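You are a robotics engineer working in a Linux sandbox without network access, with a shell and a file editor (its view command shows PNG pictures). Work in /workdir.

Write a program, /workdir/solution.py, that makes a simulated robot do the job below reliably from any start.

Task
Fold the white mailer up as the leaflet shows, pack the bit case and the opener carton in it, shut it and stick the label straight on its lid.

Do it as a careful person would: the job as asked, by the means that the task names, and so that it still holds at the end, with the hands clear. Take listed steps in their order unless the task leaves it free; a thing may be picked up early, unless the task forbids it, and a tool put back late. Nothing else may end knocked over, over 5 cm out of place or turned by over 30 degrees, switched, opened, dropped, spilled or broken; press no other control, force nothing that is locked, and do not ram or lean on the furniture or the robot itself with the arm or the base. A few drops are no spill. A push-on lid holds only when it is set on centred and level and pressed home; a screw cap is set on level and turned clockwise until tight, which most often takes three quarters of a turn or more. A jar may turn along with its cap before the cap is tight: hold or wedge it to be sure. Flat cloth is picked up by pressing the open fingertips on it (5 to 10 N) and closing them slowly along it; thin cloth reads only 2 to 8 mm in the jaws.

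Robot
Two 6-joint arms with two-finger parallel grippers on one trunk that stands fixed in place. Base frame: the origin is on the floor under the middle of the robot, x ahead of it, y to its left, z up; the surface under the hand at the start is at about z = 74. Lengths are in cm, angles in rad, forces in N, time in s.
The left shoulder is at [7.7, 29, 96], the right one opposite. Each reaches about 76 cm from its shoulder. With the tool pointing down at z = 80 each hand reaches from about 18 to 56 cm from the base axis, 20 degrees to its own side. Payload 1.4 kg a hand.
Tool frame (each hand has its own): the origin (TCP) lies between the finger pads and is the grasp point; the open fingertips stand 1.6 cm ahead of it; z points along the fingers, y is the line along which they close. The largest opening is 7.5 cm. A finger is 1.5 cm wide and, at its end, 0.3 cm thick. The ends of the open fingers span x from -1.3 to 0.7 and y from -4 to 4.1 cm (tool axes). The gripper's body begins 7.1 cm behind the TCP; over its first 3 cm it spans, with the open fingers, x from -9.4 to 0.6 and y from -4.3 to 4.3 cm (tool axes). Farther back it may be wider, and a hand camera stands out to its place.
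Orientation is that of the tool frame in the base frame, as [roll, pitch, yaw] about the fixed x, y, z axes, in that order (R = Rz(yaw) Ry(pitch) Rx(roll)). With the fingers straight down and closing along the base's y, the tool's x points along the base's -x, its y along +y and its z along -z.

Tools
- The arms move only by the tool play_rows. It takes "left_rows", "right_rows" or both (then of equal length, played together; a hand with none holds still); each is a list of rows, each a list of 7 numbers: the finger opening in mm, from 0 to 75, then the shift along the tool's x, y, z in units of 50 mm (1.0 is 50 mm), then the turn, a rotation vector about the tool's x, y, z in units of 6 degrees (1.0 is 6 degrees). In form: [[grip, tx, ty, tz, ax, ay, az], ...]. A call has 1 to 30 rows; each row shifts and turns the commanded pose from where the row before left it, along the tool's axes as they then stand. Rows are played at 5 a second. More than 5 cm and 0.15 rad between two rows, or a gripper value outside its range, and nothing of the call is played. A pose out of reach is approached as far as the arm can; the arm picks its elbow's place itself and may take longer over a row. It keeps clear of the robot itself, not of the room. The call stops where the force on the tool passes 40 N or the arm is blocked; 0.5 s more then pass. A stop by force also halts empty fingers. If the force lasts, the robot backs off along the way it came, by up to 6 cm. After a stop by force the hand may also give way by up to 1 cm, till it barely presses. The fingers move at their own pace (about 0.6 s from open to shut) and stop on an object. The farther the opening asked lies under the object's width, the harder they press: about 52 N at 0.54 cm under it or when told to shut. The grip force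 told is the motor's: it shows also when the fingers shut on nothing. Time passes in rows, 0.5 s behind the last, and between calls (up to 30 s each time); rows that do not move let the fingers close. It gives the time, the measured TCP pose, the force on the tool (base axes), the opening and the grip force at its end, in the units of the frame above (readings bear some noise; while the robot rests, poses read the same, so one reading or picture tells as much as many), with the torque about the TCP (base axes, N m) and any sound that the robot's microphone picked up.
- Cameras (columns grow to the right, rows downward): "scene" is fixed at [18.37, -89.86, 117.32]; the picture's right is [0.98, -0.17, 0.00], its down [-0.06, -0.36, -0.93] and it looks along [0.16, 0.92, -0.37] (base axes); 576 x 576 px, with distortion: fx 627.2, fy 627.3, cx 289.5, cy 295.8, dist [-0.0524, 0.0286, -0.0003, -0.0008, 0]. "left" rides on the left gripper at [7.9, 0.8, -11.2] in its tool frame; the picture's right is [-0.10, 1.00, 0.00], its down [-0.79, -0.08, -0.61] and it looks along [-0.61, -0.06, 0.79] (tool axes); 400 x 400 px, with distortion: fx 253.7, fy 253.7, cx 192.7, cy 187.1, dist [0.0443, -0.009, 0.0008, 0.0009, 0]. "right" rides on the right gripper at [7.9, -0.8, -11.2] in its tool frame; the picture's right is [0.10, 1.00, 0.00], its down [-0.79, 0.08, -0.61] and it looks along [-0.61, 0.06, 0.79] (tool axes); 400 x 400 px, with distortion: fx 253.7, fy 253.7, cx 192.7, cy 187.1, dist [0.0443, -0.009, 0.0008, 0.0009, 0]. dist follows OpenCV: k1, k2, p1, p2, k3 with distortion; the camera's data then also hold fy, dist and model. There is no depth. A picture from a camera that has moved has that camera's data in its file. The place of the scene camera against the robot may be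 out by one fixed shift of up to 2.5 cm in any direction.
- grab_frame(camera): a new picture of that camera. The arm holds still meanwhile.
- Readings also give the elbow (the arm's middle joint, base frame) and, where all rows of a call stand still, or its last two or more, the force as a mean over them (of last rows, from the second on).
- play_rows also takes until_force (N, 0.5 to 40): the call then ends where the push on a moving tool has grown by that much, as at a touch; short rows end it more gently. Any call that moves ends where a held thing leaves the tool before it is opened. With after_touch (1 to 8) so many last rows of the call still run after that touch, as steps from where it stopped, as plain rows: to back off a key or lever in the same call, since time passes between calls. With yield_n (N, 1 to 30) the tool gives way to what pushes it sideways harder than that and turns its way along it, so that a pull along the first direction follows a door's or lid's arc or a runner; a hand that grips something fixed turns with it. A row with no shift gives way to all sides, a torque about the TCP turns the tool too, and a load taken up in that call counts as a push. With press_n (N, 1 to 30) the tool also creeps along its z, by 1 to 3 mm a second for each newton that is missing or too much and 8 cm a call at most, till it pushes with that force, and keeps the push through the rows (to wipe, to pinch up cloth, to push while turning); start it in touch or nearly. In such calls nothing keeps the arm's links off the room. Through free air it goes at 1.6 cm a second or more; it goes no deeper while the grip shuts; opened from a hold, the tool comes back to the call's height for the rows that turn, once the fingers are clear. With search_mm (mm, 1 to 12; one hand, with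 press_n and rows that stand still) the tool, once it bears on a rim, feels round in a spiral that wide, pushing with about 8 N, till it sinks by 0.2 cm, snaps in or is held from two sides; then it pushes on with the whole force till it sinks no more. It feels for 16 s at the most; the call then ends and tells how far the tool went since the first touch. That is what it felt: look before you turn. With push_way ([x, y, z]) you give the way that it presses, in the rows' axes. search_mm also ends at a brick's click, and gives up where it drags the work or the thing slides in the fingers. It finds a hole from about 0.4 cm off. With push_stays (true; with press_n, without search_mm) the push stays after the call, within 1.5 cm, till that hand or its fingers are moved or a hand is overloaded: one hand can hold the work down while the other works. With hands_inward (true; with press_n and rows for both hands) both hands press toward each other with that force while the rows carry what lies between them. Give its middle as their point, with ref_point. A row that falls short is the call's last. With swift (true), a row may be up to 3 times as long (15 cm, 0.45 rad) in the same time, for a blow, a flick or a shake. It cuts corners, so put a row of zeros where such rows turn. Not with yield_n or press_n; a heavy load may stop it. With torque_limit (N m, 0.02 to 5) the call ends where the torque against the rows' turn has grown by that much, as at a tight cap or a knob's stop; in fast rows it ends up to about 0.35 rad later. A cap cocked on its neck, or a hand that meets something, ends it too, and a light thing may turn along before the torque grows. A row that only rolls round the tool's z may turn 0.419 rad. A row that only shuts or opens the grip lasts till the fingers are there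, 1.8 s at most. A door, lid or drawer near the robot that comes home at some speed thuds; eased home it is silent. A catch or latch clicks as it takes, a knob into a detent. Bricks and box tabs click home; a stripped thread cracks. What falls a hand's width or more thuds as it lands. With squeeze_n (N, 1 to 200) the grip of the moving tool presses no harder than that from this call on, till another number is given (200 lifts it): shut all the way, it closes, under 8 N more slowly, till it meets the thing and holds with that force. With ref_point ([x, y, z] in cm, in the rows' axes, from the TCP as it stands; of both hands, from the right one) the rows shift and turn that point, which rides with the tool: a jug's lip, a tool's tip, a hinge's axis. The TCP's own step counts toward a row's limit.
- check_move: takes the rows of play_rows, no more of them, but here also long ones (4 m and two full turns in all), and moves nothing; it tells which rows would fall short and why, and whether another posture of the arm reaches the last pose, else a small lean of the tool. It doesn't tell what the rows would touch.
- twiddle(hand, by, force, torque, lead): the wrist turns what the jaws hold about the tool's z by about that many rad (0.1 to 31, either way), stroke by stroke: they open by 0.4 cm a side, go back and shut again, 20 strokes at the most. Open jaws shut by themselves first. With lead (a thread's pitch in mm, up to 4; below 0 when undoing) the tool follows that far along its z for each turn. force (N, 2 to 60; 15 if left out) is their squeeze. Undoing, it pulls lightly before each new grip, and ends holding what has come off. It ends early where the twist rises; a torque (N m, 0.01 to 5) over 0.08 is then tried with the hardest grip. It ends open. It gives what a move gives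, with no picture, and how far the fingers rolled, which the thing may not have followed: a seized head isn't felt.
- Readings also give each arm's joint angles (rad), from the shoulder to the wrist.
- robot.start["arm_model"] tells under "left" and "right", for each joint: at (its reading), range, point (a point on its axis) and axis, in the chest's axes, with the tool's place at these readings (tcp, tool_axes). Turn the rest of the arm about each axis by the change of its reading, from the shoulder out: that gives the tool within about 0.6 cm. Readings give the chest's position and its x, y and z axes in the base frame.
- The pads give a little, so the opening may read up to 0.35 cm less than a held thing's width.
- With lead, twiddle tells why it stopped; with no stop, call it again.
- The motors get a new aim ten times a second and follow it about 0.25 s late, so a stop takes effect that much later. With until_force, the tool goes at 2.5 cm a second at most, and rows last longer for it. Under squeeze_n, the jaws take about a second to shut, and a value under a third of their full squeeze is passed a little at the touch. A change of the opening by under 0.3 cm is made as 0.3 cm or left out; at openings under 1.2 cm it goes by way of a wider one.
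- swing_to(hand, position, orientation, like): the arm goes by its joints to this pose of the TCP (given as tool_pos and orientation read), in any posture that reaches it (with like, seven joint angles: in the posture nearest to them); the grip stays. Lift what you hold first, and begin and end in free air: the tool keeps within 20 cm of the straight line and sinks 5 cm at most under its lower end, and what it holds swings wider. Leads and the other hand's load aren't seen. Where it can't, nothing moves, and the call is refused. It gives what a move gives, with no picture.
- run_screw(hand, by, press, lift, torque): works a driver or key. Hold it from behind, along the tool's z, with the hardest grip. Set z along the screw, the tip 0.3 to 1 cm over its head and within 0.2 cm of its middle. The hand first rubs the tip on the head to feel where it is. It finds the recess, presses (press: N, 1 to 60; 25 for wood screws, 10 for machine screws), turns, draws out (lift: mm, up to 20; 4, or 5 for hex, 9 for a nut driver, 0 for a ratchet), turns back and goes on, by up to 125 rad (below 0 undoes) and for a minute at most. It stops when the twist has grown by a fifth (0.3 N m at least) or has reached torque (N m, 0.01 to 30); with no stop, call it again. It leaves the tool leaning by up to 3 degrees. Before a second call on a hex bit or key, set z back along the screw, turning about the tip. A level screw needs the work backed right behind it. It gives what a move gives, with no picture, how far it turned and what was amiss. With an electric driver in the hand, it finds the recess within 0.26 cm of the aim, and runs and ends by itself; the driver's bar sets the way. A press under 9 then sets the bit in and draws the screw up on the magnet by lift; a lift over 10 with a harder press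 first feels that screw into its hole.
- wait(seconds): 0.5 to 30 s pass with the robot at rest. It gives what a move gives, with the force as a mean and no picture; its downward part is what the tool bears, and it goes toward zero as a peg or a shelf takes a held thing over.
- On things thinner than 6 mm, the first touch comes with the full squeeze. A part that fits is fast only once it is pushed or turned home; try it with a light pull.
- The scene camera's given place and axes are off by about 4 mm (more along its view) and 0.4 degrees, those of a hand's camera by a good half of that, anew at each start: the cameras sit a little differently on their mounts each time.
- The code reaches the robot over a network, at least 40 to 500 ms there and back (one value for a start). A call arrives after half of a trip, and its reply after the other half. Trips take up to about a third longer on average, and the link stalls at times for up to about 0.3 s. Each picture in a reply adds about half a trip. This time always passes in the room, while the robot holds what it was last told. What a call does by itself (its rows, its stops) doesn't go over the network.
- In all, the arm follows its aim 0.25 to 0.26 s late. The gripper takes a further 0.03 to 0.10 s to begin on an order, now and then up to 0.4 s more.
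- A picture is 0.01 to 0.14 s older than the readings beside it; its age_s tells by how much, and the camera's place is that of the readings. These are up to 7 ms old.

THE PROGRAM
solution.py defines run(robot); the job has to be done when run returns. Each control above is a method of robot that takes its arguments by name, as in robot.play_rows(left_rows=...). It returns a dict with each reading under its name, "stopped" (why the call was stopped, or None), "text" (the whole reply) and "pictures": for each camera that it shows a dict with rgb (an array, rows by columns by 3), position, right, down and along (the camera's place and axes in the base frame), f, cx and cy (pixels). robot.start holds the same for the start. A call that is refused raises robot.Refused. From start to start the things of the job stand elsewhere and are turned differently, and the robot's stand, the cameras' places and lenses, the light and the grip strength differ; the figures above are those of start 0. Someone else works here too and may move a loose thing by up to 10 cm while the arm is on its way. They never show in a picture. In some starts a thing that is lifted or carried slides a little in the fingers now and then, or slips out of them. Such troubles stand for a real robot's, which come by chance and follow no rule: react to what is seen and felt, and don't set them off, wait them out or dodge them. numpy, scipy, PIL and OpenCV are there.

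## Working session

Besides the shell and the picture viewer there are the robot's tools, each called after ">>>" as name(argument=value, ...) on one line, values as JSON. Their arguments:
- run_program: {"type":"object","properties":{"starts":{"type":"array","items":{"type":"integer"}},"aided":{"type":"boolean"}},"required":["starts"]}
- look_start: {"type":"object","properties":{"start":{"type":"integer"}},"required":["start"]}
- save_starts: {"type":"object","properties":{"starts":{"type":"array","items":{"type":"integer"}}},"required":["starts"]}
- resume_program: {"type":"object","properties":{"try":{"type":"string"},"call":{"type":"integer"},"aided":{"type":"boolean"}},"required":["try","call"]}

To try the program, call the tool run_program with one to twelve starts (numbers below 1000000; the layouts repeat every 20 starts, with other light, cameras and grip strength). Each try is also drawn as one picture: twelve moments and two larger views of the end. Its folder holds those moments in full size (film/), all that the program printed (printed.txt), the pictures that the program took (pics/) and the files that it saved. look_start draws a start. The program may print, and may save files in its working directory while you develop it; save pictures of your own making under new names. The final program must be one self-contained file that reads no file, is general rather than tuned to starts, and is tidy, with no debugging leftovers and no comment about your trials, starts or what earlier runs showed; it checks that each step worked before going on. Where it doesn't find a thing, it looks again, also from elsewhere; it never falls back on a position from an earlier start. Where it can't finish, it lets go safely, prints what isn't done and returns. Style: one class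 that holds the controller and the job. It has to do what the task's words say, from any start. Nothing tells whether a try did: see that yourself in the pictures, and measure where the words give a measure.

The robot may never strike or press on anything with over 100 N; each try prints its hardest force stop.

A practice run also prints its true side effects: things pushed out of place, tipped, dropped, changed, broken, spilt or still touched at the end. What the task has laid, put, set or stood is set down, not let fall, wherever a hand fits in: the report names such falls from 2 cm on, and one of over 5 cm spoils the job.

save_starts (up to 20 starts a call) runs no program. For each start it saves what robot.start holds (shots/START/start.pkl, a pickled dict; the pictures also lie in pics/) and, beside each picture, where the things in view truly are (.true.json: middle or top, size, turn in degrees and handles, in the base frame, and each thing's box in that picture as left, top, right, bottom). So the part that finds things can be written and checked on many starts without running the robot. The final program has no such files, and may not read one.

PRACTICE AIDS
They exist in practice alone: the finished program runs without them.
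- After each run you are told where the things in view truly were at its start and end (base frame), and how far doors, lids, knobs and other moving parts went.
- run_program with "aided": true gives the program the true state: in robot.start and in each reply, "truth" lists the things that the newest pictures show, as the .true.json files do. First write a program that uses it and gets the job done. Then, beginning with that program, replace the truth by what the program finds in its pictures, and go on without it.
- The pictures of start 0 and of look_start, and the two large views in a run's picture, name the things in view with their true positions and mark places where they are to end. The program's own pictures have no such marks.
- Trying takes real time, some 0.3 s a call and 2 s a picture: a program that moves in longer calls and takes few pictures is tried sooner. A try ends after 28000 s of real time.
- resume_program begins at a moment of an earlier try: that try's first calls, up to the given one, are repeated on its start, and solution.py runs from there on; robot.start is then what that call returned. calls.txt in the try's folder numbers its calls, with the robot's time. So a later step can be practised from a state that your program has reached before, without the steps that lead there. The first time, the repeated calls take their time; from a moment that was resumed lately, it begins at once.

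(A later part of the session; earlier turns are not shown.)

>>> run_program(starts=[236,237,238,239,240,241,242,243,244,245,246,247])

```text
start 236: the program ran to its end; ended at 927 s after 513 calls; force stops 0; side effects: none; picture: runs/151_start236/film.png
truly, at the start (base frame, cm): white mailer middle [28.6, -7.8, 74.1], turned -104.0 degrees; bit case middle [32.8, 22.7, 74.9], turned 145.0 degrees; white mailer inside top [29.0, -7.8, 74.3], turned -104.0 degrees; opener carton middle [45.7, 32.7, 74.9], turned 54.0 degrees; label middle [40.2, -45.8, 81.5], turned -78.0 degrees; white mailer left inner wall middle [33.3, 11.1, 74.1], turned to 0.0 degrees (shut 90.0, open 0.0); white mailer right back ear middle [34.0, -20.8, 74.1], turned to 0.0 degrees (shut 90.0, open 0.0); white mailer back wall middle [36.9, -9.8, 74.1], turned to -0.0 degrees (shut 90.0, open 0.0); white mailer left wall top middle [32.5, 7.8, 74.1], turned to 0.0 degrees (shut 90.0, open 0.0); white mailer right lid wing middle [42.5, -22.1, 74.1], turned to 0.0 degrees (shut 90.0, open 0.0); white mailer lid middle [45.1, -11.8, 74.1], turned to -0.0 degrees (shut 90.0, open 0.0); white mailer left outer wall middle [31.6, 4.4, 74.1], turned to -0.0 degrees (shut 90.0, open 0.0); white mailer right outer wall middle [25.6, -19.9, 74.1], turned to -0.0 degrees (shut 90.0, open 0.0); white mailer left front ear middle [23.2, 5.3, 74.1], turned to -0.0 degrees (shut 90.0, open 0.0); white mailer right wall top middle [24.8, -23.3, 74.1], turned to 0.0 degrees (shut 90.0, open 0.0); white mailer right inner wall middle [23.9, -26.6, 74.1], turned to 0.0 degrees (shut 90.0, open 0.0)
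truly, at the end (base frame, cm): white mailer middle [38.0, 10.3, 74.1], turned -79.0 degrees; label middle [38.7, 8.7, 80.4], turned -80.0 degrees; white mailer right wall top middle [39.7, 1.5, 80.5], turned to 80.2 degrees (shut 90.0, open 0.0); white mailer left wall top middle [36.3, 19.2, 80.5], turned to 79.0 degrees (shut 90.0, open 0.0); white mailer right outer wall middle [39.8, 1.1, 77.3], turned to 89.6 degrees (shut 90.0, open 0.0); white mailer left outer wall middle [36.3, 19.5, 77.3], turned to 89.7 degrees (shut 90.0, open 0.0); white mailer right inner wall middle [39.7, 1.8, 77.5], turned to 99.1 degrees (shut 90.0, open 0.0); white mailer right lid wing middle [39.7, 2.4, 77.9], turned to 93.0 degrees (shut 90.0, open 0.0); white mailer left inner wall middle [36.4, 18.8, 77.5], turned to 100.2 degrees (shut 90.0, open 0.0); white mailer lid middle [38.1, 10.3, 80.2], turned to 91.4 degrees (shut 90.0, open 0.0); white mailer tuck flap middle [33.0, 9.3, 77.2], turned to 88.2 degrees (shut 90.0, open 0.0); white mailer front wall middle [32.7, 9.3, 77.3], turned to 89.3 degrees (shut 90.0, open 0.0); white mailer back wall middle [43.3, 11.3, 77.3], turned to 91.1 degrees (shut 90.0, open 0.0); white mailer leaflet middle [71.8, -7.2, 87.3], turned -86.0 degrees; label feeder middle [44.4, -44.9, 77.7], turned -78.0 degrees
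truly, parts that move: white mailer left inner wall turns from 90 (shut) to 0 (open) degrees: 0 at the start, 0 to 117.9 on the way, 100.2 at the end; white mailer right back ear turns from 90 (shut) to 0 (open) degrees: 0 at the start, -77.3 to 148.2 on the way, 89.4 at the end; white mailer back wall turns from 90 (shut) to 0 (open) degrees: -0 at the start, -0 to 162.4 on the way, 91.1 at the end; white mailer left wall top turns from 90 (shut) to 0 (open) degrees: 0 at the start, 0 to 84 on the way, 79 at the end; white mailer right lid wing turns from 90 (shut) to 0 (open) degrees: 0 at the start, 0 to 160.6 on the way, 93 at the end; white mailer lid turns from 90 (shut) to 0 (open) degrees: -0 at the start, -55.1 to 91.4 on the way, 91.4 at the end; white mailer left outer wall turns from 90 (shut) to 0 (open) degrees: -0 at the start, -0 to 90.4 on the way, 89.7 at the end; white mailer right outer wall turns from 90 (shut) to 0 (open) degrees: -0 at the start, -0 to 90.4 on the way, 89.6 at the end

start 237: the program ran to its end; ended at 795 s after 493 calls; force stops 0; side effects: none; picture: runs/151_start237/film.png
truly, at the start (base frame, cm): white mailer middle [31.2, -1.3, 74.1], turned -100.0 degrees; bit case middle [27.2, 28.8, 74.9], turned -17.0 degrees; white mailer inside top [31.6, -1.4, 74.3], turned -100.0 degrees; opener carton middle [43.7, 27.7, 74.9], turned -177.0 degrees; label middle [44.2, -35.1, 81.5], turned -123.0 degrees; white mailer right outer wall middle [29.1, -13.6, 74.1], turned to -0.0 degrees (shut 90.0, open 0.0); white mailer right back ear middle [37.5, -14.0, 74.1], turned to 0.0 degrees (shut 90.0, open 0.0); white mailer right wall top middle [28.5, -17.0, 74.1], turned to 0.0 degrees (shut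 90.0, open 0.0); white mailer right inner wall middle [27.9, -20.4, 74.1], turned to 0.0 degrees (shut 90.0, open 0.0); white mailer back wall middle [39.7, -2.8, 74.1], turned to -0.0 degrees (shut 90.0, open 0.0); white mailer right front ear middle [21.0, -11.0, 74.1], turned to -0.0 degrees (shut 90.0, open 0.0); white mailer front wall middle [22.8, 0.2, 74.1], turned to 0.0 degrees (shut 90.0, open 0.0); white mailer right lid wing middle [46.1, -14.6, 74.1], turned to 0.0 degrees (shut 90.0, open 0.0); white mailer lid middle [47.9, -4.2, 74.1], turned to -0.0 degrees (shut 90.0, open 0.0); white mailer left wall top middle [34.0, 14.5, 74.1], turned to 0.0 degrees (shut 90.0, open 0.0); white mailer left inner wall middle [34.6, 17.8, 74.1], turned to 0.0 degrees (shut 90.0, open 0.0)
truly, at the end (base frame, cm): white mailer middle [38.3, 11.3, 74.1], turned -74.0 degrees; label middle [38.6, 9.9, 80.4], turned -74.0 degrees; white mailer right wall top middle [40.8, 2.7, 80.5], turned to 79.8 degrees (shut 90.0, open 0.0); white mailer left wall top middle [35.9, 20.0, 80.5], turned to 78.0 degrees (shut 90.0, open 0.0); white mailer right outer wall middle [40.9, 2.3, 77.3], turned to 89.6 degrees (shut 90.0, open 0.0); white mailer left outer wall middle [35.8, 20.3, 77.3], turned to 89.7 degrees (shut 90.0, open 0.0); white mailer right inner wall middle [40.7, 3.0, 77.5], turned to 99.4 degrees (shut 90.0, open 0.0); white mailer left inner wall middle [36.0, 19.7, 77.5], turned to 101.2 degrees (shut 90.0, open 0.0); white mailer right lid wing middle [40.7, 3.6, 77.9], turned to 91.7 degrees (shut 90.0, open 0.0); white mailer lid middle [38.4, 11.4, 80.2], turned to 91.6 degrees (shut 90.0, open 0.0); white mailer tuck flap middle [33.4, 9.9, 77.2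], turned to 87.9 degrees (shut 90.0, open 0.0); white mailer front wall middle [33.1, 9.9, 77.3], turned to 89.5 degrees (shut 90.0, open 0.0); white mailer back wall middle [43.5, 12.8, 77.3], turned to 90.9 degrees (shut 90.0, open 0.0); white mailer leaflet middle [72.2, -2.5, 87.3], turned -105.0 degrees; label feeder middle [47.9, -37.5, 77.7], turned -123.0 degrees
truly, parts that move: white mailer right outer wall turns from 90 (shut) to 0 (open) degrees: -0 at the start, -0 to 90.4 on the way, 89.6 at the end; white mailer right back ear turns from 90 (shut) to 0 (open) degrees: 0 at the start, -76.7 to 148.6 on the way, 89.5 at the end; white mailer right wall top turns from 90 (shut) to 0 (open) degrees: 0 at the start, 0 to 89 on the way, 79.8 at the end; white mailer right inner wall turns from 90 (shut) to 0 (open) degrees: 0 at the start, 0 to 108.3 on the way, 99.4 at the end; white mailer back wall turns from 90 (shut) to 0 (open) degrees: -0 at the start, -0 to 162.3 on the way, 90.9 at the end; white mailer right front ear turns from 90 (shut) to 0 (open) degrees: -0 at the start, -69.3 to 143.8 on the way, 89.5 at the end; white mailer front wall turns from 90 (shut) to 0 (open) degrees: 0 at the start, 0 to 158.3 on the way, 89.5 at the end; white mailer right lid wing turns from 90 (shut) to 0 (open) degrees: 0 at the start, 0 to 156.5 on the way, 91.7 at the end

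start 238: the program ran to its end; ended at 797 s after 513 calls; force stops 0; side effects: none; picture: runs/151_start238/film.png
truly, at the start (base frame, cm): white mailer middle [32.4, -14.1, 74.1], turned -94.0 degrees; bit case middle [30.2, 26.9, 74.9], turned -120.0 degrees; white mailer inside top [32.8, -14.1, 74.3], turned -94.0 degrees; opener carton middle [43.7, 27.2, 74.9], turned -145.0 degrees; label middle [37.3, -42.8, 81.5], turned -74.0 degrees; white mailer right outer wall middle [31.5, -26.5, 74.1], turned to -0.0 degrees (shut 90.0, open 0.0); white mailer left inner wall middle [33.9, 5.3, 74.1], turned to 0.0 degrees (shut 90.0, open 0.0); white mailer left wall top middle [33.6, 1.9, 74.1], turned to 0.0 degrees (shut 90.0, open 0.0); white mailer left front ear middle [24.9, -2.1, 74.1], turned to -0.0 degrees (shut 90.0, open 0.0); white mailer right back ear middle [39.9, -26.0, 74.1], turned to 0.0 degrees (shut 90.0, open 0.0); white mailer right wall top middle [31.2, -30.0, 74.1], turned to 0.0 degrees (shut 90.0, open 0.0); white mailer left outer wall middle [33.4, -1.6, 74.1], turned to -0.0 degrees (shut 90.0, open 0.0); white mailer right front ear middle [23.2, -24.8, 74.1], turned to -0.0 degrees (shut 90.0, open 0.0); white mailer back wall middle [41.0, -14.7, 74.1], turned to -0.0 degrees (shut 90.0, open 0.0); white mailer right inner wall middle [30.9, -33.4, 74.1], turned to 0.0 degrees (shut 90.0, open 0.0); white mailer front wall middle [23.9, -13.4, 74.1], turned to 0.0 degrees (shut 90.0, open 0.0)
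truly, at the end (base frame, cm): white mailer middle [38.8, 11.0, 74.1], turned -78.0 degrees; label middle [39.5, 9.2, 80.4], turned -78.0 degrees; white mailer left wall top middle [36.8, 19.8, 80.5], turned to 77.9 degrees (shut 90.0, open 0.0); white mailer right wall top middle [40.7, 2.2, 80.5], turned to 79.7 degrees (shut 90.0, open 0.0); white mailer left outer wall middle [36.8, 20.1, 77.3], turned to 89.7 degrees (shut 90.0, open 0.0); white mailer right outer wall middle [40.7, 1.9, 77.3], turned to 89.6 degrees (shut 90.0, open 0.0); white mailer left inner wall middle [36.9, 19.5, 77.5], turned to 101.3 degrees (shut 90.0, open 0.0); white mailer right inner wall middle [40.6, 2.6, 77.5], turned to 99.5 degrees (shut 90.0, open 0.0); white mailer right lid wing middle [40.7, 3.0, 77.9], turned to 89.1 degrees (shut 90.0, open 0.0); white mailer left lid wing middle [37.3, 18.7, 77.9], turned to 99.5 degrees (shut 90.0, open 0.0); white mailer lid middle [38.9, 11.0, 80.2], turned to 92.4 degrees (shut 90.0, open 0.0); white mailer tuck flap middle [33.8, 9.9, 77.2], turned to 87.1 degrees (shut 90.0, open 0.0); white mailer front wall middle [33.4, 9.9, 77.3], turned to 89.2 degrees (shut 90.0, open 0.0); white mailer back wall middle [44.0, 12.2, 77.3], turned to 90.1 degrees (shut 90.0, open 0.0); white mailer leaflet middle [72.2, -5.7, 87.3], turned -83.0 degrees; label feeder middle [41.4, -41.6, 77.7], turned -74.0 degrees
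truly, parts that move: white mailer right outer wall turns from 90 (shut) to 0 (open) degrees: -0 at the start, -0 to 90.4 on the way, 89.6 at the end; white mailer left inner wall turns from 90 (shut) to 0 (open) degrees: 0 at the start, 0 to 119.4 on the way, 101.3 at the end; white mailer left wall top turns from 90 (shut) to 0 (open) degrees: 0 at the start, 0 to 80.6 on the way, 77.9 at the end; white mailer left front ear turns from 90 (shut) to 0 (open) degrees: -0 at the start, -70.3 to 143.3 on the way, 89.5 at the end; white mailer right back ear turns from 90 (shut) to 0 (open) degrees: 0 at the start, -74.9 to 151.6 on the way, 89.5 at the end; white mailer right wall top turns from 90 (shut) to 0 (open) degrees: 0 at the start, 0 to 89.3 on the way, 79.7 at the end; white mailer left outer wall turns from 90 (shut) to 0 (open) degrees: -0 at the start, -0 to 90.4 on the way, 89.7 at the end; white mailer right front ear turns from 90 (shut) to 0 (open) degrees: -0 at the start, -70.3 to 145.9 on the way, 89.5 at the end
Trying to pack the bit case: the bit case slipped from the fingers.

start 239: the program ran to its end; ended at 881 s after 495 calls; force stops 0; side effects: none; picture: runs/151_start239/film.png
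truly, at the start (base frame, cm): white mailer middle [40.9, -11.5, 74.1], turned -59.0 degrees; bit case middle [45.6, 32.0, 74.9], turned 14.0 degrees; white mailer inside top [41.2, -11.3, 74.3], turned -59.0 degrees; opener carton middle [52.5, 23.3, 74.9], turned -169.0 degrees; label middle [50.0, -42.5, 81.5], turned -65.0 degrees; white mailer front wall middle [33.6, -15.9, 74.1], turned to 0.0 degrees (shut 90.0, open 0.0); white mailer left inner wall middle [30.8, 5.1, 74.1], turned to 0.0 degrees (shut 90.0, open 0.0); white mailer left front ear middle [27.8, -6.2, 74.1], turned to -0.0 degrees (shut 90.0, open 0.0); white mailer left wall top middle [32.6, 2.2, 74.1], turned to 0.0 degrees (shut 90.0, open 0.0); white mailer right front ear middle [39.6, -25.6, 74.1], turned to -0.0 degrees (shut 90.0, open 0.0); white mailer left outer wall middle [34.4, -0.8, 74.1], turned to -0.0 degrees (shut 90.0, open 0.0); white mailer left back ear middle [42.2, 2.6, 74.1], turned to 0.0 degrees (shut 90.0, open 0.0); white mailer right outer wall middle [47.4, -22.2, 74.1], turned to -0.0 degrees (shut 90.0, open 0.0); white mailer left lid wing middle [49.9, 6.3, 74.1], turned to 0.0 degrees (shut 90.0, open 0.0); white mailer right wall top middle [49.2, -25.2, 74.1], turned to 0.0 degrees (shut 90.0, open 0.0); white mailer back wall middle [48.2, -7.0, 74.1], turned to -0.0 degrees (shut 90.0, open 0.0)
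truly, at the end (base frame, cm): white mailer middle [39.3, 9.7, 74.1], turned -79.0 degrees; label middle [40.2, 8.1, 80.4], turned -81.0 degrees; white mailer right wall top middle [41.0, 0.8, 80.5], turned to 80.9 degrees (shut 90.0, open 0.0); white mailer left wall top middle [37.6, 18.5, 80.5], turned to 79.0 degrees (shut 90.0, open 0.0); white mailer right outer wall middle [41.1, 0.5, 77.3], turned to 89.6 degrees (shut 90.0, open 0.0); white mailer left outer wall middle [37.5, 18.8, 77.3], turned to 89.7 degrees (shut 90.0, open 0.0); white mailer left inner wall middle [37.7, 18.1, 77.5], turned to 100.2 degrees (shut 90.0, open 0.0); white mailer right inner wall middle [41.0, 1.2, 77.5], turned to 98.3 degrees (shut 90.0, open 0.0); white mailer right lid wing middle [41.1, 1.8, 77.9], turned to 94.2 degrees (shut 90.0, open 0.0); white mailer lid middle [39.5, 9.7, 80.2], turned to 92.9 degrees (shut 90.0, open 0.0); white mailer tuck flap middle [34.4, 8.7, 77.2], turned to 86.5 degrees (shut 90.0, open 0.0); white mailer front wall middle [34.0, 8.6, 77.3], turned to 89.6 degrees (shut 90.0, open 0.0); white mailer back wall middle [44.6, 10.7, 77.3], turned to 89.6 degrees (shut 90.0, open 0.0); label feeder middle [53.9, -40.7, 77.7], turned -65.0 degrees; white mailer leaflet middle [81.5, -5.4, 87.3], turned -101.0 degrees
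truly, parts that move: white mailer front wall turns from 90 (shut) to 0 (open) degrees: 0 at the start, 0 to 159.3 on the way, 89.6 at the end; white mailer left inner wall turns from 90 (shut) to 0 (open) degrees: 0 at the start, 0 to 117.6 on the way, 100.2 at the end; white mailer left front ear turns from 90 (shut) to 0 (open) degrees: -0 at the start, -72.5 to 143.9 on the way, 89.5 at the end; white mailer left wall top turns from 90 (shut) to 0 (open) degrees: 0 at the start, 0 to 82.1 on the way, 79 at the end; white mailer right front ear turns from 90 (shut) to 0 (open) degrees: -0 at the start, -72.5 to 145.2 on the way, 89.5 at the end; white mailer left outer wall turns from 90 (shut) to 0 (open) degrees: -0 at the start, -0 to 90.4 on the way, 89.7 at the end; white mailer left back ear turns from 90 (shut) to 0 (open) degrees: 0 at the start, -78.3 to 151.9 on the way, 89.5 at the end; white mailer right outer wall turns from 90 (shut) to 0 (open) degrees: -0 at the start, -0.1 to 90.4 on the way, 89.6 at the end

start 240: the program ran to its end; ended at 775 s after 504 calls; force stops 0; side effects: none; picture: runs/151_start240/film.png
truly, at the start (base frame, cm): white mailer middle [29.2, -3.4, 74.1], turned -81.0 degrees; bit case middle [27.1, 31.7, 74.9], turned 56.0 degrees; white mailer inside top [29.6, -3.3, 74.3], turned -81.0 degrees; opener carton middle [38.3, 27.7, 74.9], turned 87.0 degrees; label middle [36.3, -43.3, 81.5], turned -115.0 degrees; white mailer left inner wall middle [26.3, 15.8, 74.1], turned to 0.0 degrees (shut 90.0, open 0.0); white mailer left back ear middle [35.8, 9.1, 74.1], turned to 0.0 degrees (shut 90.0, open 0.0); white mailer left wall top middle [26.8, 12.4, 74.1], turned to 0.0 degrees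 (shut 90.0, open 0.0); white mailer left outer wall middle [27.3, 9.0, 74.1], turned to -0.0 degrees (shut 90.0, open 0.0); white mailer left lid wing middle [44.4, 9.5, 74.1], turned to 0.0 degrees (shut 90.0, open 0.0); white mailer right outer wall middle [31.0, -15.8, 74.1], turned to -0.0 degrees (shut 90.0, open 0.0); white mailer right wall top middle [31.6, -19.2, 74.1], turned to 0.0 degrees (shut 90.0, open 0.0); white mailer right front ear middle [22.6, -15.9, 74.1], turned to -0.0 degrees (shut 90.0, open 0.0); white mailer right back ear middle [39.2, -13.4, 74.1], turned to 0.0 degrees (shut 90.0, open 0.0); white mailer right inner wall middle [32.1, -22.6, 74.1], turned to 0.0 degrees (shut 90.0, open 0.0); white mailer left front ear middle [19.2, 6.6, 74.1], turned to -0.0 degrees (shut 90.0, open 0.0)
truly, at the end (base frame, cm): white mailer middle [39.2, 10.4, 74.1], turned -80.0 degrees; label middle [39.8, 8.8, 80.4], turned -80.0 degrees; white mailer left wall top middle [37.6, 19.2, 80.5], turned to 78.3 degrees (shut 90.0, open 0.0); white mailer right wall top middle [40.8, 1.5, 80.5], turned to 82.2 degrees (shut 90.0, open 0.0); white mailer left outer wall middle [37.5, 19.6, 77.3], turned to 89.7 degrees (shut 90.0, open 0.0); white mailer right outer wall middle [40.8, 1.2, 77.3], turned to 89.6 degrees (shut 90.0, open 0.0); white mailer left inner wall middle [37.7, 18.9, 77.5], turned to 100.9 degrees (shut 90.0, open 0.0); white mailer right lid wing middle [40.7, 2.3, 77.9], turned to 89.8 degrees (shut 90.0, open 0.0); white mailer right inner wall middle [40.7, 1.9, 77.4], turned to 97.1 degrees (shut 90.0, open 0.0); white mailer lid middle [39.2, 10.4, 80.2], turned to 91.3 degrees (shut 90.0, open 0.0); white mailer tuck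 flap middle [34.1, 9.5, 77.2], turned to 88.3 degrees (shut 90.0, open 0.0); white mailer front wall middle [33.8, 9.4, 77.3], turned to 89.1 degrees (shut 90.0, open 0.0); white mailer back wall middle [44.4, 11.3, 77.3], turned to 91.2 degrees (shut 90.0, open 0.0); white mailer leaflet middle [69.3, -0.8, 87.3], turned -84.0 degrees; label feeder middle [40.2, -45.1, 77.7], turned -115.0 degrees
truly, parts that move: white mailer left inner wall turns from 90 (shut) to 0 (open) degrees: 0 at the start, 0 to 119.8 on the way, 100.9 at the end; white mailer left back ear turns from 90 (shut) to 0 (open) degrees: 0 at the start, -76 to 152.7 on the way, 89.5 at the end; white mailer left wall top turns from 90 (shut) to 0 (open) degrees: 0 at the start, 0 to 80.5 on the way, 78.3 at the end; white mailer left outer wall turns from 90 (shut) to 0 (open) degrees: -0 at the start, -0 to 90.4 on the way, 89.7 at the end; white mailer left lid wing turns from 90 (shut) to 0 (open) degrees: 0 at the start, 0 to 168 on the way, 98.4 at the end; white mailer right outer wall turns from 90 (shut) to 0 (open) degrees: -0 at the start, -0 to 90.4 on the way, 89.6 at the end; white mailer right wall top turns from 90 (shut) to 0 (open) degrees: 0 at the start, 0 to 89.2 on the way, 82.2 at the end; white mailer right front ear turns from 90 (shut) to 0 (open) degrees: -0 at the start, -66.8 to 148.2 on the way, 89.5 at the end
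Trying to make room: the bit case is not seen where it was.

start 241: the program ran to its end; ended at 824 s after 541 calls; force stops 0; side effects: none; picture: runs/151_start241/film.png
truly, at the start (base frame, cm): white mailer middle [26.1, -4.1, 74.1], turned -115.0 degrees; bit case middle [33.3, 34.1, 74.9], turned 139.0 degrees; white mailer inside top [26.4, -4.3, 74.3], turned -115.0 degrees; opener carton middle [43.6, 26.9, 74.9], turned 86.0 degrees; label middle [39.2, -40.0, 81.5], turned -74.0 degrees; white mailer left wall top middle [32.9, 10.3, 74.1], turned to 0.0 degrees (shut 90.0, open 0.0); white mailer left inner wall middle [34.4, 13.4, 74.1], turned to 0.0 degrees (shut 90.0, open 0.0); white mailer left outer wall middle [31.4, 7.2, 74.1], turned to -0.0 degrees (shut 90.0, open 0.0); white mailer left front ear middle [23.3, 9.8, 74.1], turned to -0.0 degrees (shut 90.0, open 0.0); white mailer left back ear middle [38.5, 2.6, 74.1], turned to 0.0 degrees (shut 90.0, open 0.0); white mailer front wall middle [18.4, -0.4, 74.1], turned to 0.0 degrees (shut 90.0, open 0.0); white mailer right outer wall middle [20.7, -15.4, 74.1], turned to -0.0 degrees (shut 90.0, open 0.0); white mailer back wall middle [33.8, -7.8, 74.1], turned to -0.0 degrees (shut 90.0, open 0.0); white mailer right back ear middle [28.8, -18.0, 74.1], turned to 0.0 degrees (shut 90.0, open 0.0); white mailer left lid wing middle [45.9, -1.9, 74.1], turned to 0.0 degrees (shut 90.0, open 0.0); white mailer right wall top middle [19.2, -18.5, 74.1], turned to 0.0 degrees (shut 90.0, open 0.0)
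truly, at the end (base frame, cm): white mailer middle [38.7, 9.0, 74.1], turned -76.0 degrees; label middle [39.3, 7.2, 80.4], turned -77.0 degrees; white mailer left wall top middle [36.6, 17.8, 80.5], turned to 77.9 degrees (shut 90.0, open 0.0); white mailer right wall top middle [40.9, 0.3, 80.5], turned to 80.0 degrees (shut 90.0, open 0.0); white mailer left outer wall middle [36.5, 18.1, 77.3], turned to 89.7 degrees (shut 90.0, open 0.0); white mailer right outer wall middle [41.0, 0.0, 77.3], turned to 89.6 degrees (shut 90.0, open 0.0); white mailer left inner wall middle [36.7, 17.4, 77.5], turned to 101.3 degrees (shut 90.0, open 0.0); white mailer left front ear middle [33.6, 17.0, 77.2], turned to 89.5 degrees (shut 90.0, open 0.0); white mailer right inner wall middle [40.8, 0.6, 77.5], turned to 99.2 degrees (shut 90.0, open 0.0); white mailer left lid wing middle [37.1, 16.7, 77.9], turned to 97.9 degrees (shut 90.0, open 0.0); white mailer right lid wing middle [41.0, 1.3, 77.9], turned to 93.7 degrees (shut 90.0, open 0.0); white mailer lid middle [38.9, 9.1, 80.2], turned to 92.9 degrees (shut 90.0, open 0.0); white mailer tuck flap middle [33.8, 7.8, 77.2], turned to 86.5 degrees (shut 90.0, open 0.0); white mailer front wall middle [33.4, 7.7, 77.3], turned to 88.6 degrees (shut 90.0, open 0.0); white mailer back wall middle [44.0, 10.3, 77.3], turned to 89.6 degrees (shut 90.0, open 0.0); white mailer leaflet middle [70.5, -6.5, 87.3], turned -82.0 degrees
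truly, parts that move: white mailer left wall top turns from 90 (shut) to 0 (open) degrees: 0 at the start, 0 to 80.8 on the way, 77.9 at the end; white mailer left inner wall turns from 90 (shut) to 0 (open) degrees: 0 at the start, 0 to 119.3 on the way, 101.3 at the end; white mailer left outer wall turns from 90 (shut) to 0 (open) degrees: -0 at the start, -0 to 90.4 on the way, 89.7 at the end; white mailer left front ear turns from 90 (shut) to 0 (open) degrees: -0 at the start, -70.2 to 145.5 on the way, 89.5 at the end; white mailer left back ear turns from 90 (shut) to 0 (open) degrees: 0 at the start, -74.6 to 150.4 on the way, 89.5 at the end; white mailer front wall turns from 90 (shut) to 0 (open) degrees: 0 at the start, 0 to 158.6 on the way, 88.6 at the end; white mailer right outer wall turns from 90 (shut) to 0 (open) degrees: -0 at the start, -0 to 90.4 on the way, 89.6 at the end; white mailer back wall turns from 90 (shut) to 0 (open) degrees: -0 at the start, -0 to 161.6 on the way, 89.6 at the end

start 242: the program ran to its end; ended at 769 s after 497 calls; force stops 0; side effects: none; picture: runs/151_start242/film.png
truly, at the start (base frame, cm): white mailer middle [30.3, -7.4, 74.1], turned -85.0 degrees; bit case middle [33.4, 30.1, 74.9], turned -5.0 degrees; white mailer inside top [30.7, -7.3, 74.3], turned -85.0 degrees; opener carton middle [50.4, 23.3, 74.9], turned 141.0 degrees; label middle [44.4, -43.2, 81.5], turned -68.0 degrees; white mailer right back ear middle [39.7, -18.0, 74.1], turned to 0.0 degrees (shut 90.0, open 0.0); white mailer right outer wall middle [31.4, -19.8, 74.1], turned to -0.0 degrees (shut 90.0, open 0.0); white mailer right wall top middle [31.7, -23.3, 74.1], turned to 0.0 degrees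 (shut 90.0, open 0.0); white mailer right inner wall middle [32.0, -26.7, 74.1], turned to 0.0 degrees (shut 90.0, open 0.0); white mailer back wall middle [38.9, -6.7, 74.1], turned to -0.0 degrees (shut 90.0, open 0.0); white mailer right lid wing middle [48.1, -16.4, 74.1], turned to 0.0 degrees (shut 90.0, open 0.0); white mailer left inner wall middle [28.7, 12.0, 74.1], turned to 0.0 degrees (shut 90.0, open 0.0); white mailer left wall top middle [29.0, 8.5, 74.1], turned to 0.0 degrees (shut 90.0, open 0.0); white mailer front wall middle [21.9, -8.1, 74.1], turned to 0.0 degrees (shut 90.0, open 0.0); white mailer lid middle [47.2, -6.0, 74.1], turned to -0.0 degrees (shut 90.0, open 0.0); white mailer left outer wall middle [29.3, 5.1, 74.1], turned to -0.0 degrees (shut 90.0, open 0.0)
truly, at the end (base frame, cm): label middle [38.9, 8.6, 80.4], turned -77.0 degrees; white mailer left wall top middle [36.6, 19.4, 80.5], turned to 78.1 degrees (shut 90.0, open 0.0); white mailer right wall top middle [40.5, 1.8, 80.5], turned to 80.3 degrees (shut 90.0, open 0.0); white mailer left outer wall middle [36.5, 19.7, 77.3], turned to 89.6 degrees (shut 90.0, open 0.0); white mailer left inner wall middle [36.6, 19.0, 77.5], turned to 101.2 degrees (shut 90.0, open 0.0); white mailer left front ear middle [33.5, 18.7, 77.3], turned to 89.5 degrees (shut 90.0, open 0.0); white mailer right outer wall middle [40.6, 1.5, 77.3], turned to 89.6 degrees (shut 90.0, open 0.0); white mailer left lid wing middle [37.3, 18.4, 77.9], turned to 98.4 degrees (shut 90.0, open 0.0); white mailer right front ear middle [37.4, 1.1, 77.3], turned to 89.5 degrees (shut 90.0, open 0.0); white mailer right inner wall middle [40.4, 2.2, 77.5], turned to 98.9 degrees (shut 90.0, open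 0.0); white mailer right lid wing middle [40.8, 2.8, 77.9], turned to 91.7 degrees (shut 90.0, open 0.0); white mailer lid middle [39.0, 10.7, 80.2], turned to 95.2 degrees (shut 90.0, open 0.0); white mailer tuck flap middle [33.7, 9.5, 77.2], turned to 83.9 degrees (shut 90.0, open 0.0); white mailer front wall middle [33.1, 9.4, 77.3], turned to 87.3 degrees (shut 90.0, open 0.0); white mailer back wall middle [43.9, 11.8, 77.3], turned to 87.3 degrees (shut 90.0, open 0.0); label feeder middle [48.4, -41.6, 77.7], turned -68.0 degrees
truly, parts that move: white mailer right back ear turns from 90 (shut) to 0 (open) degrees: 0 at the start, -77.6 to 147.9 on the way, 89.5 at the end; white mailer right outer wall turns from 90 (shut) to 0 (open) degrees: -0 at the start, -0 to 90.4 on the way, 89.6 at the end; white mailer right wall top turns from 90 (shut) to 0 (open) degrees: 0 at the start, 0 to 88.9 on the way, 80.3 at the end; white mailer right inner wall turns from 90 (shut) to 0 (open) degrees: 0 at the start, 0 to 114.4 on the way, 98.9 at the end; white mailer back wall turns from 90 (shut) to 0 (open) degrees: -0 at the start, -0 to 162.6 on the way, 87.3 at the end; white mailer right lid wing turns from 90 (shut) to 0 (open) degrees: 0 at the start, 0 to 157.1 on the way, 91.7 at the end; white mailer left inner wall turns from 90 (shut) to 0 (open) degrees: 0 at the start, 0 to 119.4 on the way, 101.2 at the end; white mailer left wall top turns from 90 (shut) to 0 (open) degrees: 0 at the start, 0 to 80.3 on the way, 78.1 at the end

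start 243: the program ran to its end; ended at 773 s after 488 calls; force stops 0; side effects: none; picture: runs/151_start243/film.png
truly, at the start (base frame, cm): white mailer middle [36.9, -8.0, 74.1], turned -98.0 degrees; bit case middle [37.9, 34.3, 74.9], turned -5.0 degrees; white mailer inside top [37.3, -8.1, 74.3], turned -98.0 degrees; opener carton middle [52.6, 39.3, 74.9], turned 30.0 degrees; label middle [49.9, -32.7, 81.5], turned -69.0 degrees; white mailer front wall middle [28.5, -6.9, 74.1], turned to 0.0 degrees (shut 90.0, open 0.0); white mailer right front ear middle [27.1, -18.2, 74.1], turned to -0.0 degrees (shut 90.0, open 0.0); white mailer right outer wall middle [35.3, -20.4, 74.1], turned to -0.0 degrees (shut 90.0, open 0.0); white mailer back wall middle [45.4, -9.1, 74.1], turned to -0.0 degrees (shut 90.0, open 0.0); white mailer left front ear middle [30.1, 4.4, 74.1], turned to -0.0 degrees (shut 90.0, open 0.0); white mailer left outer wall middle [38.5, 4.4, 74.1], turned to -0.0 degrees (shut 90.0, open 0.0); white mailer right wall top middle [34.8, -23.9, 74.1], turned to 0.0 degrees (shut 90.0, open 0.0); white mailer right back ear middle [43.7, -20.4, 74.1], turned to 0.0 degrees (shut 90.0, open 0.0); white mailer left inner wall middle [39.5, 11.2, 74.1], turned to 0.0 degrees (shut 90.0, open 0.0); white mailer left wall top middle [39.0, 7.8, 74.1], turned to 0.0 degrees (shut 90.0, open 0.0); white mailer left back ear middle [46.7, 2.2, 74.1], turned to 0.0 degrees (shut 90.0, open 0.0)
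truly, at the end (base frame, cm): white mailer middle [38.7, 8.6, 74.1], turned -84.0 degrees; label middle [38.5, 7.0, 80.4], turned -85.0 degrees; white mailer right wall top middle [39.6, -0.4, 80.5], turned to 79.6 degrees (shut 90.0, open 0.0); white mailer left wall top middle [37.8, 17.5, 80.5], turned to 77.8 degrees (shut 90.0, open 0.0); white mailer right outer wall middle [39.7, -0.7, 77.3], turned to 89.6 degrees (shut 90.0, open 0.0); white mailer right inner wall middle [39.6, 0.0, 77.5], turned to 99.7 degrees (shut 90.0, open 0.0); white mailer right lid wing middle [39.6, 0.7, 77.9], turned to 97.8 degrees (shut 90.0, open 0.0); white mailer left outer wall middle [37.8, 17.9, 77.3], turned to 89.7 degrees (shut 90.0, open 0.0); white mailer left front ear middle [34.8, 17.2, 77.2], turned to 89.5 degrees (shut 90.0, open 0.0); white mailer left inner wall middle [37.8, 17.2, 77.5], turned to 101.4 degrees (shut 90.0, open 0.0); white mailer left lid wing middle [38.0, 16.6, 77.9], turned to 94.9 degrees (shut 90.0, open 0.0); white mailer lid middle [38.8, 8.6, 80.2], turned to 91.4 degrees (shut 90.0, open 0.0); white mailer tuck flap middle [33.6, 8.1, 77.2], turned to 88.2 degrees (shut 90.0, open 0.0); white mailer front wall middle [33.3, 8.0, 77.3], turned to 89.3 degrees (shut 90.0, open 0.0); white mailer back wall middle [44.0, 9.1, 77.3], turned to 91.1 degrees (shut 90.0, open 0.0); label feeder middle [53.9, -31.1, 77.7], turned -69.0 degrees
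truly, parts that move: white mailer front wall turns from 90 (shut) to 0 (open) degrees: 0 at the start, -0.1 to 158 on the way, 89.3 at the end; white mailer right front ear turns from 90 (shut) to 0 (open) degrees: -0 at the start, -68 to 147.6 on the way, 89.5 at the end; white mailer right outer wall turns from 90 (shut) to 0 (open) degrees: -0 at the start, -0 to 90.4 on the way, 89.6 at the end; white mailer back wall turns from 90 (shut) to 0 (open) degrees: -0 at the start, -0 to 161.2 on the way, 91.1 at the end; white mailer left front ear turns from 90 (shut) to 0 (open) degrees: -0 at the start, -68 to 142 on the way, 89.5 at the end; white mailer left outer wall turns from 90 (shut) to 0 (open) degrees: -0 at the start, -0 to 90.4 on the way, 89.7 at the end; white mailer right wall top turns from 90 (shut) to 0 (open) degrees: 0 at the start, 0 to 89 on the way, 79.6 at the end; white mailer right back ear turns from 90 (shut) to 0 (open) degrees: 0 at the start, -72.8 to 150.4 on the way, 89.5 at the end

start 244: the program ran to its end; ended at 907 s after 476 calls; force stops 0; side effects: none; picture: runs/151_start244/film.png
truly, at the start (base frame, cm): white mailer middle [34.7, 0.9, 74.1], turned -105.0 degrees; bit case middle [33.7, 46.7, 74.9], turned 90.0 degrees; white mailer inside top [35.1, 0.8, 74.3], turned -105.0 degrees; opener carton middle [46.0, 47.5, 74.9], turned 102.0 degrees; label middle [46.2, -30.7, 81.5], turned -61.0 degrees; white mailer front wall middle [26.5, 3.1, 74.1], turned to 0.0 degrees (shut 90.0, open 0.0); white mailer right front ear middle [23.6, -7.9, 74.1], turned to -0.0 degrees (shut 90.0, open 0.0); white mailer right outer wall middle [31.5, -11.2, 74.1], turned to -0.0 degrees (shut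 90.0, open 0.0); white mailer left front ear middle [29.5, 14.1, 74.1], turned to -0.0 degrees (shut 90.0, open 0.0); white mailer left inner wall middle [39.8, 19.7, 74.1], turned to 0.0 degrees (shut 90.0, open 0.0); white mailer right wall top middle [30.6, -14.5, 74.1], turned to 0.0 degrees (shut 90.0, open 0.0); white mailer left wall top middle [38.9, 16.4, 74.1], turned to 0.0 degrees (shut 90.0, open 0.0); white mailer back wall middle [43.0, -1.3, 74.1], turned to -0.0 degrees (shut 90.0, open 0.0); white mailer left outer wall middle [38.0, 13.0, 74.1], turned to -0.0 degrees (shut 90.0, open 0.0); white mailer right inner wall middle [29.7, -17.8, 74.1], turned to 0.0 degrees (shut 90.0, open 0.0); white mailer right back ear middle [39.9, -12.3, 74.1], turned to 0.0 degrees (shut 90.0, open 0.0)
truly, at the end (base frame, cm): white mailer middle [39.0, 10.0, 74.1], turned -78.0 degrees; label middle [39.1, 8.2, 80.4], turned -79.0 degrees; white mailer right wall top middle [40.8, 1.2, 80.5], turned to 79.8 degrees (shut 90.0, open 0.0); white mailer left wall top middle [37.1, 18.8, 80.5], turned to 78.1 degrees (shut 90.0, open 0.0); white mailer right outer wall middle [40.9, 0.9, 77.3], turned to 89.6 degrees (shut 90.0, open 0.0); white mailer right inner wall middle [40.8, 1.6, 77.5], turned to 99.5 degrees (shut 90.0, open 0.0); white mailer right lid wing middle [40.8, 2.2, 77.9], turned to 93.7 degrees (shut 90.0, open 0.0); white mailer left outer wall middle [37.0, 19.2, 77.3], turned to 89.7 degrees (shut 90.0, open 0.0); white mailer left inner wall middle [37.2, 18.5, 77.5], turned to 101.1 degrees (shut 90.0, open 0.0); white mailer left lid wing middle [37.6, 17.8, 77.9], turned to 97.8 degrees (shut 90.0, open 0.0); label feeder middle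 [50.0, -28.6, 77.7], turned -61.0 degrees; white mailer lid middle [39.1, 10.0, 80.2], turned to 92.3 degrees (shut 90.0, open 0.0); white mailer tuck flap middle [34.0, 9.0, 77.2], turned to 87.2 degrees (shut 90.0, open 0.0); white mailer front wall middle [33.7, 8.9, 77.3], turned to 90.2 degrees (shut 90.0, open 0.0); white mailer back wall middle [44.2, 11.1, 77.3], turned to 90.3 degrees (shut 90.0, open 0.0); white mailer leaflet middle [74.2, 19.2, 87.3], turned -86.0 degrees
truly, parts that move: white mailer front wall turns from 90 (shut) to 0 (open) degrees: 0 at the start, 0 to 159.6 on the way, 90.2 at the end; white mailer right front ear turns from 90 (shut) to 0 (open) degrees: -0 at the start, -73.5 to 149.5 on the way, 89.5 at the end; white mailer right outer wall turns from 90 (shut) to 0 (open) degrees: -0 at the start, -0 to 90.4 on the way, 89.6 at the end; white mailer left front ear turns from 90 (shut) to 0 (open) degrees: -0 at the start, -73.5 to 141.9 on the way, 89.5 at the end; white mailer left inner wall turns from 90 (shut) to 0 (open) degrees: 0 at the start, 0 to 118.5 on the way, 101.1 at the end; white mailer right wall top turns from 90 (shut) to 0 (open) degrees: 0 at the start, 0 to 89.8 on the way, 79.8 at the end; white mailer left wall top turns from 90 (shut) to 0 (open) degrees: 0 at the start, 0 to 80.2 on the way, 78.1 at the end; white mailer back wall turns from 90 (shut) to 0 (open) degrees: -0 at the start, -0 to 159.4 on the way, 90.3 at the end

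start 245: the program ran to its end; ended at 868 s after 517 calls; force stops 0; side effects: none; picture: runs/151_start245/film.png
truly, at the start (base frame, cm): white mailer middle [28.5, -4.8, 74.1], turned -89.0 degrees; bit case middle [30.5, 33.0, 74.9], turned 9.0 degrees; white mailer inside top [28.9, -4.8, 74.3], turned -89.0 degrees; opener carton middle [42.2, 26.2, 74.9], turned 65.0 degrees; label middle [39.0, -30.0, 81.5], turned -103.0 degrees; white mailer right outer wall middle [28.7, -17.3, 74.1], turned to -0.0 degrees (shut 90.0, open 0.0); white mailer right back ear middle [37.1, -16.0, 74.1], turned to 0.0 degrees (shut 90.0, open 0.0); white mailer back wall middle [37.1, -4.6, 74.1], turned to -0.0 degrees (shut 90.0, open 0.0); white mailer right wall top middle [28.8, -20.8, 74.1], turned to 0.0 degrees (shut 90.0, open 0.0); white mailer left inner wall middle [28.2, 14.6, 74.1], turned to 0.0 degrees (shut 90.0, open 0.0); white mailer left wall top middle [28.3, 11.2, 74.1], turned to 0.0 degrees (shut 90.0, open 0.0); white mailer right front ear middle [20.3, -16.3, 74.1], turned to -0.0 degrees (shut 90.0, open 0.0); white mailer front wall middle [20.0, -4.9, 74.1], turned to 0.0 degrees (shut 90.0, open 0.0); white mailer left outer wall middle [28.3, 7.7, 74.1], turned to -0.0 degrees (shut 90.0, open 0.0); white mailer right inner wall middle [28.8, -24.2, 74.1], turned to 0.0 degrees (shut 90.0, open 0.0); white mailer right lid wing middle [45.6, -15.0, 74.1], turned to 0.0 degrees (shut 90.0, open 0.0)
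truly, at the end (base frame, cm): white mailer middle [39.1, 10.4, 74.1], turned -76.0 degrees; label middle [39.6, 8.6, 80.4], turned -77.0 degrees; white mailer right wall top middle [41.3, 1.7, 80.5], turned to 79.7 degrees (shut 90.0, open 0.0); white mailer left wall top middle [37.0, 19.2, 80.5], turned to 77.7 degrees (shut 90.0, open 0.0); white mailer right outer wall middle [41.4, 1.3, 77.3], turned to 89.6 degrees (shut 90.0, open 0.0); white mailer left outer wall middle [36.9, 19.5, 77.3], turned to 89.7 degrees (shut 90.0, open 0.0); white mailer right inner wall middle [41.2, 2.0, 77.5], turned to 99.5 degrees (shut 90.0, open 0.0); white mailer right lid wing middle [41.2, 2.6, 77.9], turned to 92.6 degrees (shut 90.0, open 0.0); white mailer left inner wall middle [37.0, 18.8, 77.5], turned to 101.5 degrees (shut 90.0, open 0.0); white mailer lid middle [39.2, 10.4, 80.2], turned to 91.4 degrees (shut 90.0, open 0.0); label feeder middle [43.2, -30.9, 77.7], turned -103.0 degrees; white mailer tuck flap middle [34.2, 9.2, 77.2], turned to 88.2 degrees (shut 90.0, open 0.0); white mailer front wall middle [33.9, 9.1, 77.3], turned to 89.3 degrees (shut 90.0, open 0.0); white mailer back wall middle [44.3, 11.7, 77.3], turned to 91.1 degrees (shut 90.0, open 0.0); white mailer leaflet middle [70.2, -1.6, 87.3], turned -74.0 degrees
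truly, parts that move: white mailer right outer wall turns from 90 (shut) to 0 (open) degrees: -0 at the start, -0 to 90.4 on the way, 89.6 at the end; white mailer right back ear turns from 90 (shut) to 0 (open) degrees: 0 at the start, -76 to 151.8 on the way, 89.5 at the end; white mailer back wall turns from 90 (shut) to 0 (open) degrees: -0 at the start, -0 to 162.3 on the way, 91.1 at the end; white mailer right wall top turns from 90 (shut) to 0 (open) degrees: 0 at the start, 0 to 89.2 on the way, 79.7 at the end; white mailer left inner wall turns from 90 (shut) to 0 (open) degrees: 0 at the start, 0 to 119.3 on the way, 101.5 at the end; white mailer left wall top turns from 90 (shut) to 0 (open) degrees: 0 at the start, 0 to 80 on the way, 77.7 at the end; white mailer right front ear turns from 90 (shut) to 0 (open) degrees: -0 at the start, -70.2 to 144.7 on the way, 89.5 at the end; white mailer front wall turns from 90 (shut) to 0 (open) degrees: 0 at the start, -0.1 to 158.6 on the way, 89.3 at the end
Trying to pack the opener carton: the opener carton is not seen where it was.

start 246: the program ran to its end; ended at 920 s after 600 calls; force stops 0; side effects: none; picture: runs/151_start246/film.png
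truly, at the start (base frame, cm): white mailer middle [41.3, 2.1, 74.1], turned -99.0 degrees; bit case middle [46.6, 39.4, 74.9], turned 10.0 degrees; white mailer inside top [41.7, 2.0, 74.3], turned -99.0 degrees; opener carton middle [61.0, 43.5, 74.9], turned -23.0 degrees; label middle [52.9, -28.0, 81.5], turned -86.0 degrees; white mailer right front ear middle [31.3, -7.9, 74.1], turned to -0.0 degrees (shut 90.0, open 0.0); white mailer front wall middle [32.9, 3.3, 74.1], turned to 0.0 degrees (shut 90.0, open 0.0); white mailer right outer wall middle [39.4, -10.3, 74.1], turned to -0.0 degrees (shut 90.0, open 0.0); white mailer right wall top middle [38.9, -13.7, 74.1], turned to 0.0 degrees (shut 90.0, open 0.0); white mailer right inner wall middle [38.4, -17.1, 74.1], turned to 0.0 degrees (shut 90.0, open 0.0); white mailer left front ear middle [34.7, 14.6, 74.1], turned to -0.0 degrees (shut 90.0, open 0.0); white mailer right back ear middle [47.9, -10.4, 74.1], turned to 0.0 degrees (shut 90.0, open 0.0); white mailer left outer wall middle [43.2, 14.4, 74.1], turned to -0.0 degrees (shut 90.0, open 0.0); white mailer left wall top middle [43.7, 17.9, 74.1], turned to 0.0 degrees (shut 90.0, open 0.0); white mailer left inner wall middle [44.2, 21.3, 74.1], turned to 0.0 degrees (shut 90.0, open 0.0); white mailer back wall middle [49.8, 0.8, 74.1], turned to -0.0 degrees (shut 90.0, open 0.0)
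truly, at the end (base frame, cm): label middle [38.8, 8.3, 80.4], turned -80.0 degrees; white mailer right wall top middle [40.2, 1.0, 80.5], turned to 80.1 degrees (shut 90.0, open 0.0); white mailer left wall top middle [37.0, 18.7, 80.5], turned to 78.5 degrees (shut 90.0, open 0.0); white mailer right outer wall middle [40.3, 0.6, 77.3], turned to 89.6 degrees (shut 90.0, open 0.0); white mailer left outer wall middle [36.9, 19.0, 77.3], turned to 89.7 degrees (shut 90.0, open 0.0); white mailer right inner wall middle [40.1, 1.3, 77.5], turned to 99.2 degrees (shut 90.0, open 0.0); white mailer right lid wing middle [40.2, 2.1, 77.9], turned to 97.0 degrees (shut 90.0, open 0.0); white mailer left inner wall middle [37.1, 18.3, 77.5], turned to 100.7 degrees (shut 90.0, open 0.0); white mailer lid middle [38.7, 9.9, 80.2], turned to 91.7 degrees (shut 90.0, open 0.0); white mailer tuck flap middle [33.6, 8.9, 77.2], turned to 87.9 degrees (shut 90.0, open 0.0); white mailer front wall middle [33.3, 8.9, 77.3], turned to 89.3 degrees (shut 90.0, open 0.0); white mailer back wall middle [43.9, 10.8, 77.3], turned to 90.8 degrees (shut 90.0, open 0.0); label feeder middle [57.2, -27.7, 77.7], turned -86.0 degrees
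truly, parts that move: white mailer right front ear turns from 90 (shut) to 0 (open) degrees: -0 at the start, -69.9 to 147.7 on the way, 89.5 at the end; white mailer front wall turns from 90 (shut) to 0 (open) degrees: 0 at the start, -0.2 to 158.5 on the way, 89.3 at the end; white mailer right outer wall turns from 90 (shut) to 0 (open) degrees: -0 at the start, -0 to 90.4 on the way, 89.6 at the end; white mailer right wall top turns from 90 (shut) to 0 (open) degrees: 0 at the start, 0 to 89.1 on the way, 80.1 at the end; white mailer right inner wall turns from 90 (shut) to 0 (open) degrees: 0 at the start, 0 to 109.4 on the way, 99.2 at the end; white mailer left front ear turns from 90 (shut) to 0 (open) degrees: -0 at the start, -69.9 to 143 on the way, 89.5 at the end; white mailer right back ear turns from 90 (shut) to 0 (open) degrees: 0 at the start, -74 to 146.1 on the way, 89.5 at the end; white mailer left outer wall turns from 90 (shut) to 0 (open) degrees: -0 at the start, -0 to 90.4 on the way, 89.7 at the end
Trying to pack the opener carton: the opener carton is not seen where it was.
Trying to pack the opener carton: the opener carton is not seen where it was.
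Trying to pack the opener carton: the left hand missed the opener carton.
Trying to pack the opener carton: the left hand missed the opener carton.
Trying to pack the opener carton: the left hand missed the opener carton.

start 247: the program ran to its end; ended at 1321 s after 714 calls; force stops 0; side effects: none; picture: runs/151_start247/film.png
truly, at the start (base frame, cm): white mailer middle [35.2, -14.4, 74.1], turned -94.0 degrees; bit case middle [37.1, 23.4, 74.9], turned -102.0 degrees; white mailer inside top [35.6, -14.4, 74.3], turned -94.0 degrees; opener carton middle [48.1, 13.2, 74.9], turned 125.0 degrees; label middle [46.0, -46.6, 81.5], turned -105.0 degrees; white mailer right outer wall middle [34.4, -26.8, 74.1], turned to -0.0 degrees (shut 90.0, open 0.0); white mailer right wall top middle [34.1, -30.3, 74.1], turned to 0.0 degrees (shut 90.0, open 0.0); white mailer right back ear middle [42.8, -26.3, 74.1], turned to 0.0 degrees (shut 90.0, open 0.0); white mailer left front ear middle [27.6, -2.5, 74.1], turned to -0.0 degrees (shut 90.0, open 0.0); white mailer left inner wall middle [36.5, 5.0, 74.1], turned to 0.0 degrees (shut 90.0, open 0.0); white mailer left wall top middle [36.3, 1.6, 74.1], turned to 0.0 degrees (shut 90.0, open 0.0); white mailer right front ear middle [26.1, -25.2, 74.1], turned to -0.0 degrees (shut 90.0, open 0.0); white mailer right inner wall middle [33.9, -33.7, 74.1], turned to 0.0 degrees (shut 90.0, open 0.0); white mailer left outer wall middle [36.0, -1.9, 74.1], turned to -0.0 degrees (shut 90.0, open 0.0); white mailer back wall middle [43.7, -14.9, 74.1], turned to -0.0 degrees (shut 90.0, open 0.0); white mailer front wall middle [26.7, -13.8, 74.1], turned to 0.0 degrees (shut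 90.0, open 0.0)
truly, at the end (base frame, cm): white mailer middle [40.8, 13.6, 74.1], turned -99.0 degrees; bit case middle [39.9, 13.4, 75.2], turned 82.0 degrees; white mailer inside top [41.2, 13.5, 74.3], turned -99.0 degrees; opener carton middle [40.9, 15.6, 77.1], turned 81.0 degrees; label middle [46.0, -46.6, 81.5], turned -105.0 degrees; white mailer right lid wing middle [40.8, 5.6, 84.6], turned to 99.2 degrees (shut 90.0, open 0.0); white mailer left wall top middle [42.2, 22.5, 80.5], turned to 77.5 degrees (shut 90.0, open 0.0); white mailer right wall top middle [39.4, 4.6, 80.5], turned to 80.1 degrees (shut 90.0, open 0.0); white mailer tuck flap middle [39.7, 13.7, 91.2], turned to 49.6 degrees (shut 90.0, open 0.0); white mailer left front ear middle [38.8, 23.0, 77.4], turned to 89.5 degrees (shut 90.0, open 0.0); white mailer left inner wall middle [42.1, 22.1, 77.5], turned to 101.7 degrees (shut 90.0, open 0.0); white mailer left outer wall middle [42.2, 22.8, 77.3], turned to 89.7 degrees (shut 90.0, open 0.0); white mailer lid middle [44.2, 13.0, 85.4], turned to 19.3 degrees (shut 90.0, open 0.0); white mailer right outer wall middle [39.3, 4.3, 77.3], turned to 89.6 degrees (shut 90.0, open 0.0); white mailer right inner wall middle [39.4, 5.0, 77.5], turned to 99.1 degrees (shut 90.0, open 0.0); white mailer right front ear middle [36.0, 5.2, 77.4], turned to 89.5 degrees (shut 90.0, open 0.0)
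truly, parts that move: white mailer right outer wall turns from 90 (shut) to 0 (open) degrees: -0 at the start, -0 to 90.4 on the way, 89.6 at the end; white mailer right wall top turns from 90 (shut) to 0 (open) degrees: 0 at the start, 0 to 90.3 on the way, 80.1 at the end; white mailer right back ear turns from 90 (shut) to 0 (open) degrees: 0 at the start, -77.2 to 149.1 on the way, 89.5 at the end; white mailer left front ear turns from 90 (shut) to 0 (open) degrees: -0 at the start, -70.4 to 144.2 on the way, 89.5 at the end; white mailer left inner wall turns from 90 (shut) to 0 (open) degrees: 0 at the start, 0 to 116.8 on the way, 101.7 at the end; white mailer left wall top turns from 90 (shut) to 0 (open) degrees: 0 at the start, 0 to 81.6 on the way, 77.5 at the end; white mailer right front ear turns from 90 (shut) to 0 (open) degrees: -0 at the start, -70.4 to 144.8 on the way, 89.5 at the end; white mailer right inner wall turns from 90 (shut) to 0 (open) degrees: 0 at the start, 0 to 108.1 on the way, 99.1 at the end
Trying to fold the wings: the bit case has slid under a wing.
Trying to fold the wings: the bit case has slid under a wing.
Trying to fold the wings: the bit case has slid under a wing.
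Trying to fold the wings: a move was stopped (out of reach).
Trying to fold the wings: a move was stopped (out of reach).
Trying to fold the wings: a move was stopped (out of reach).
Not done: fold the wings, shut the lid, peel the label, lay the label on the lid, rub the label down.
```

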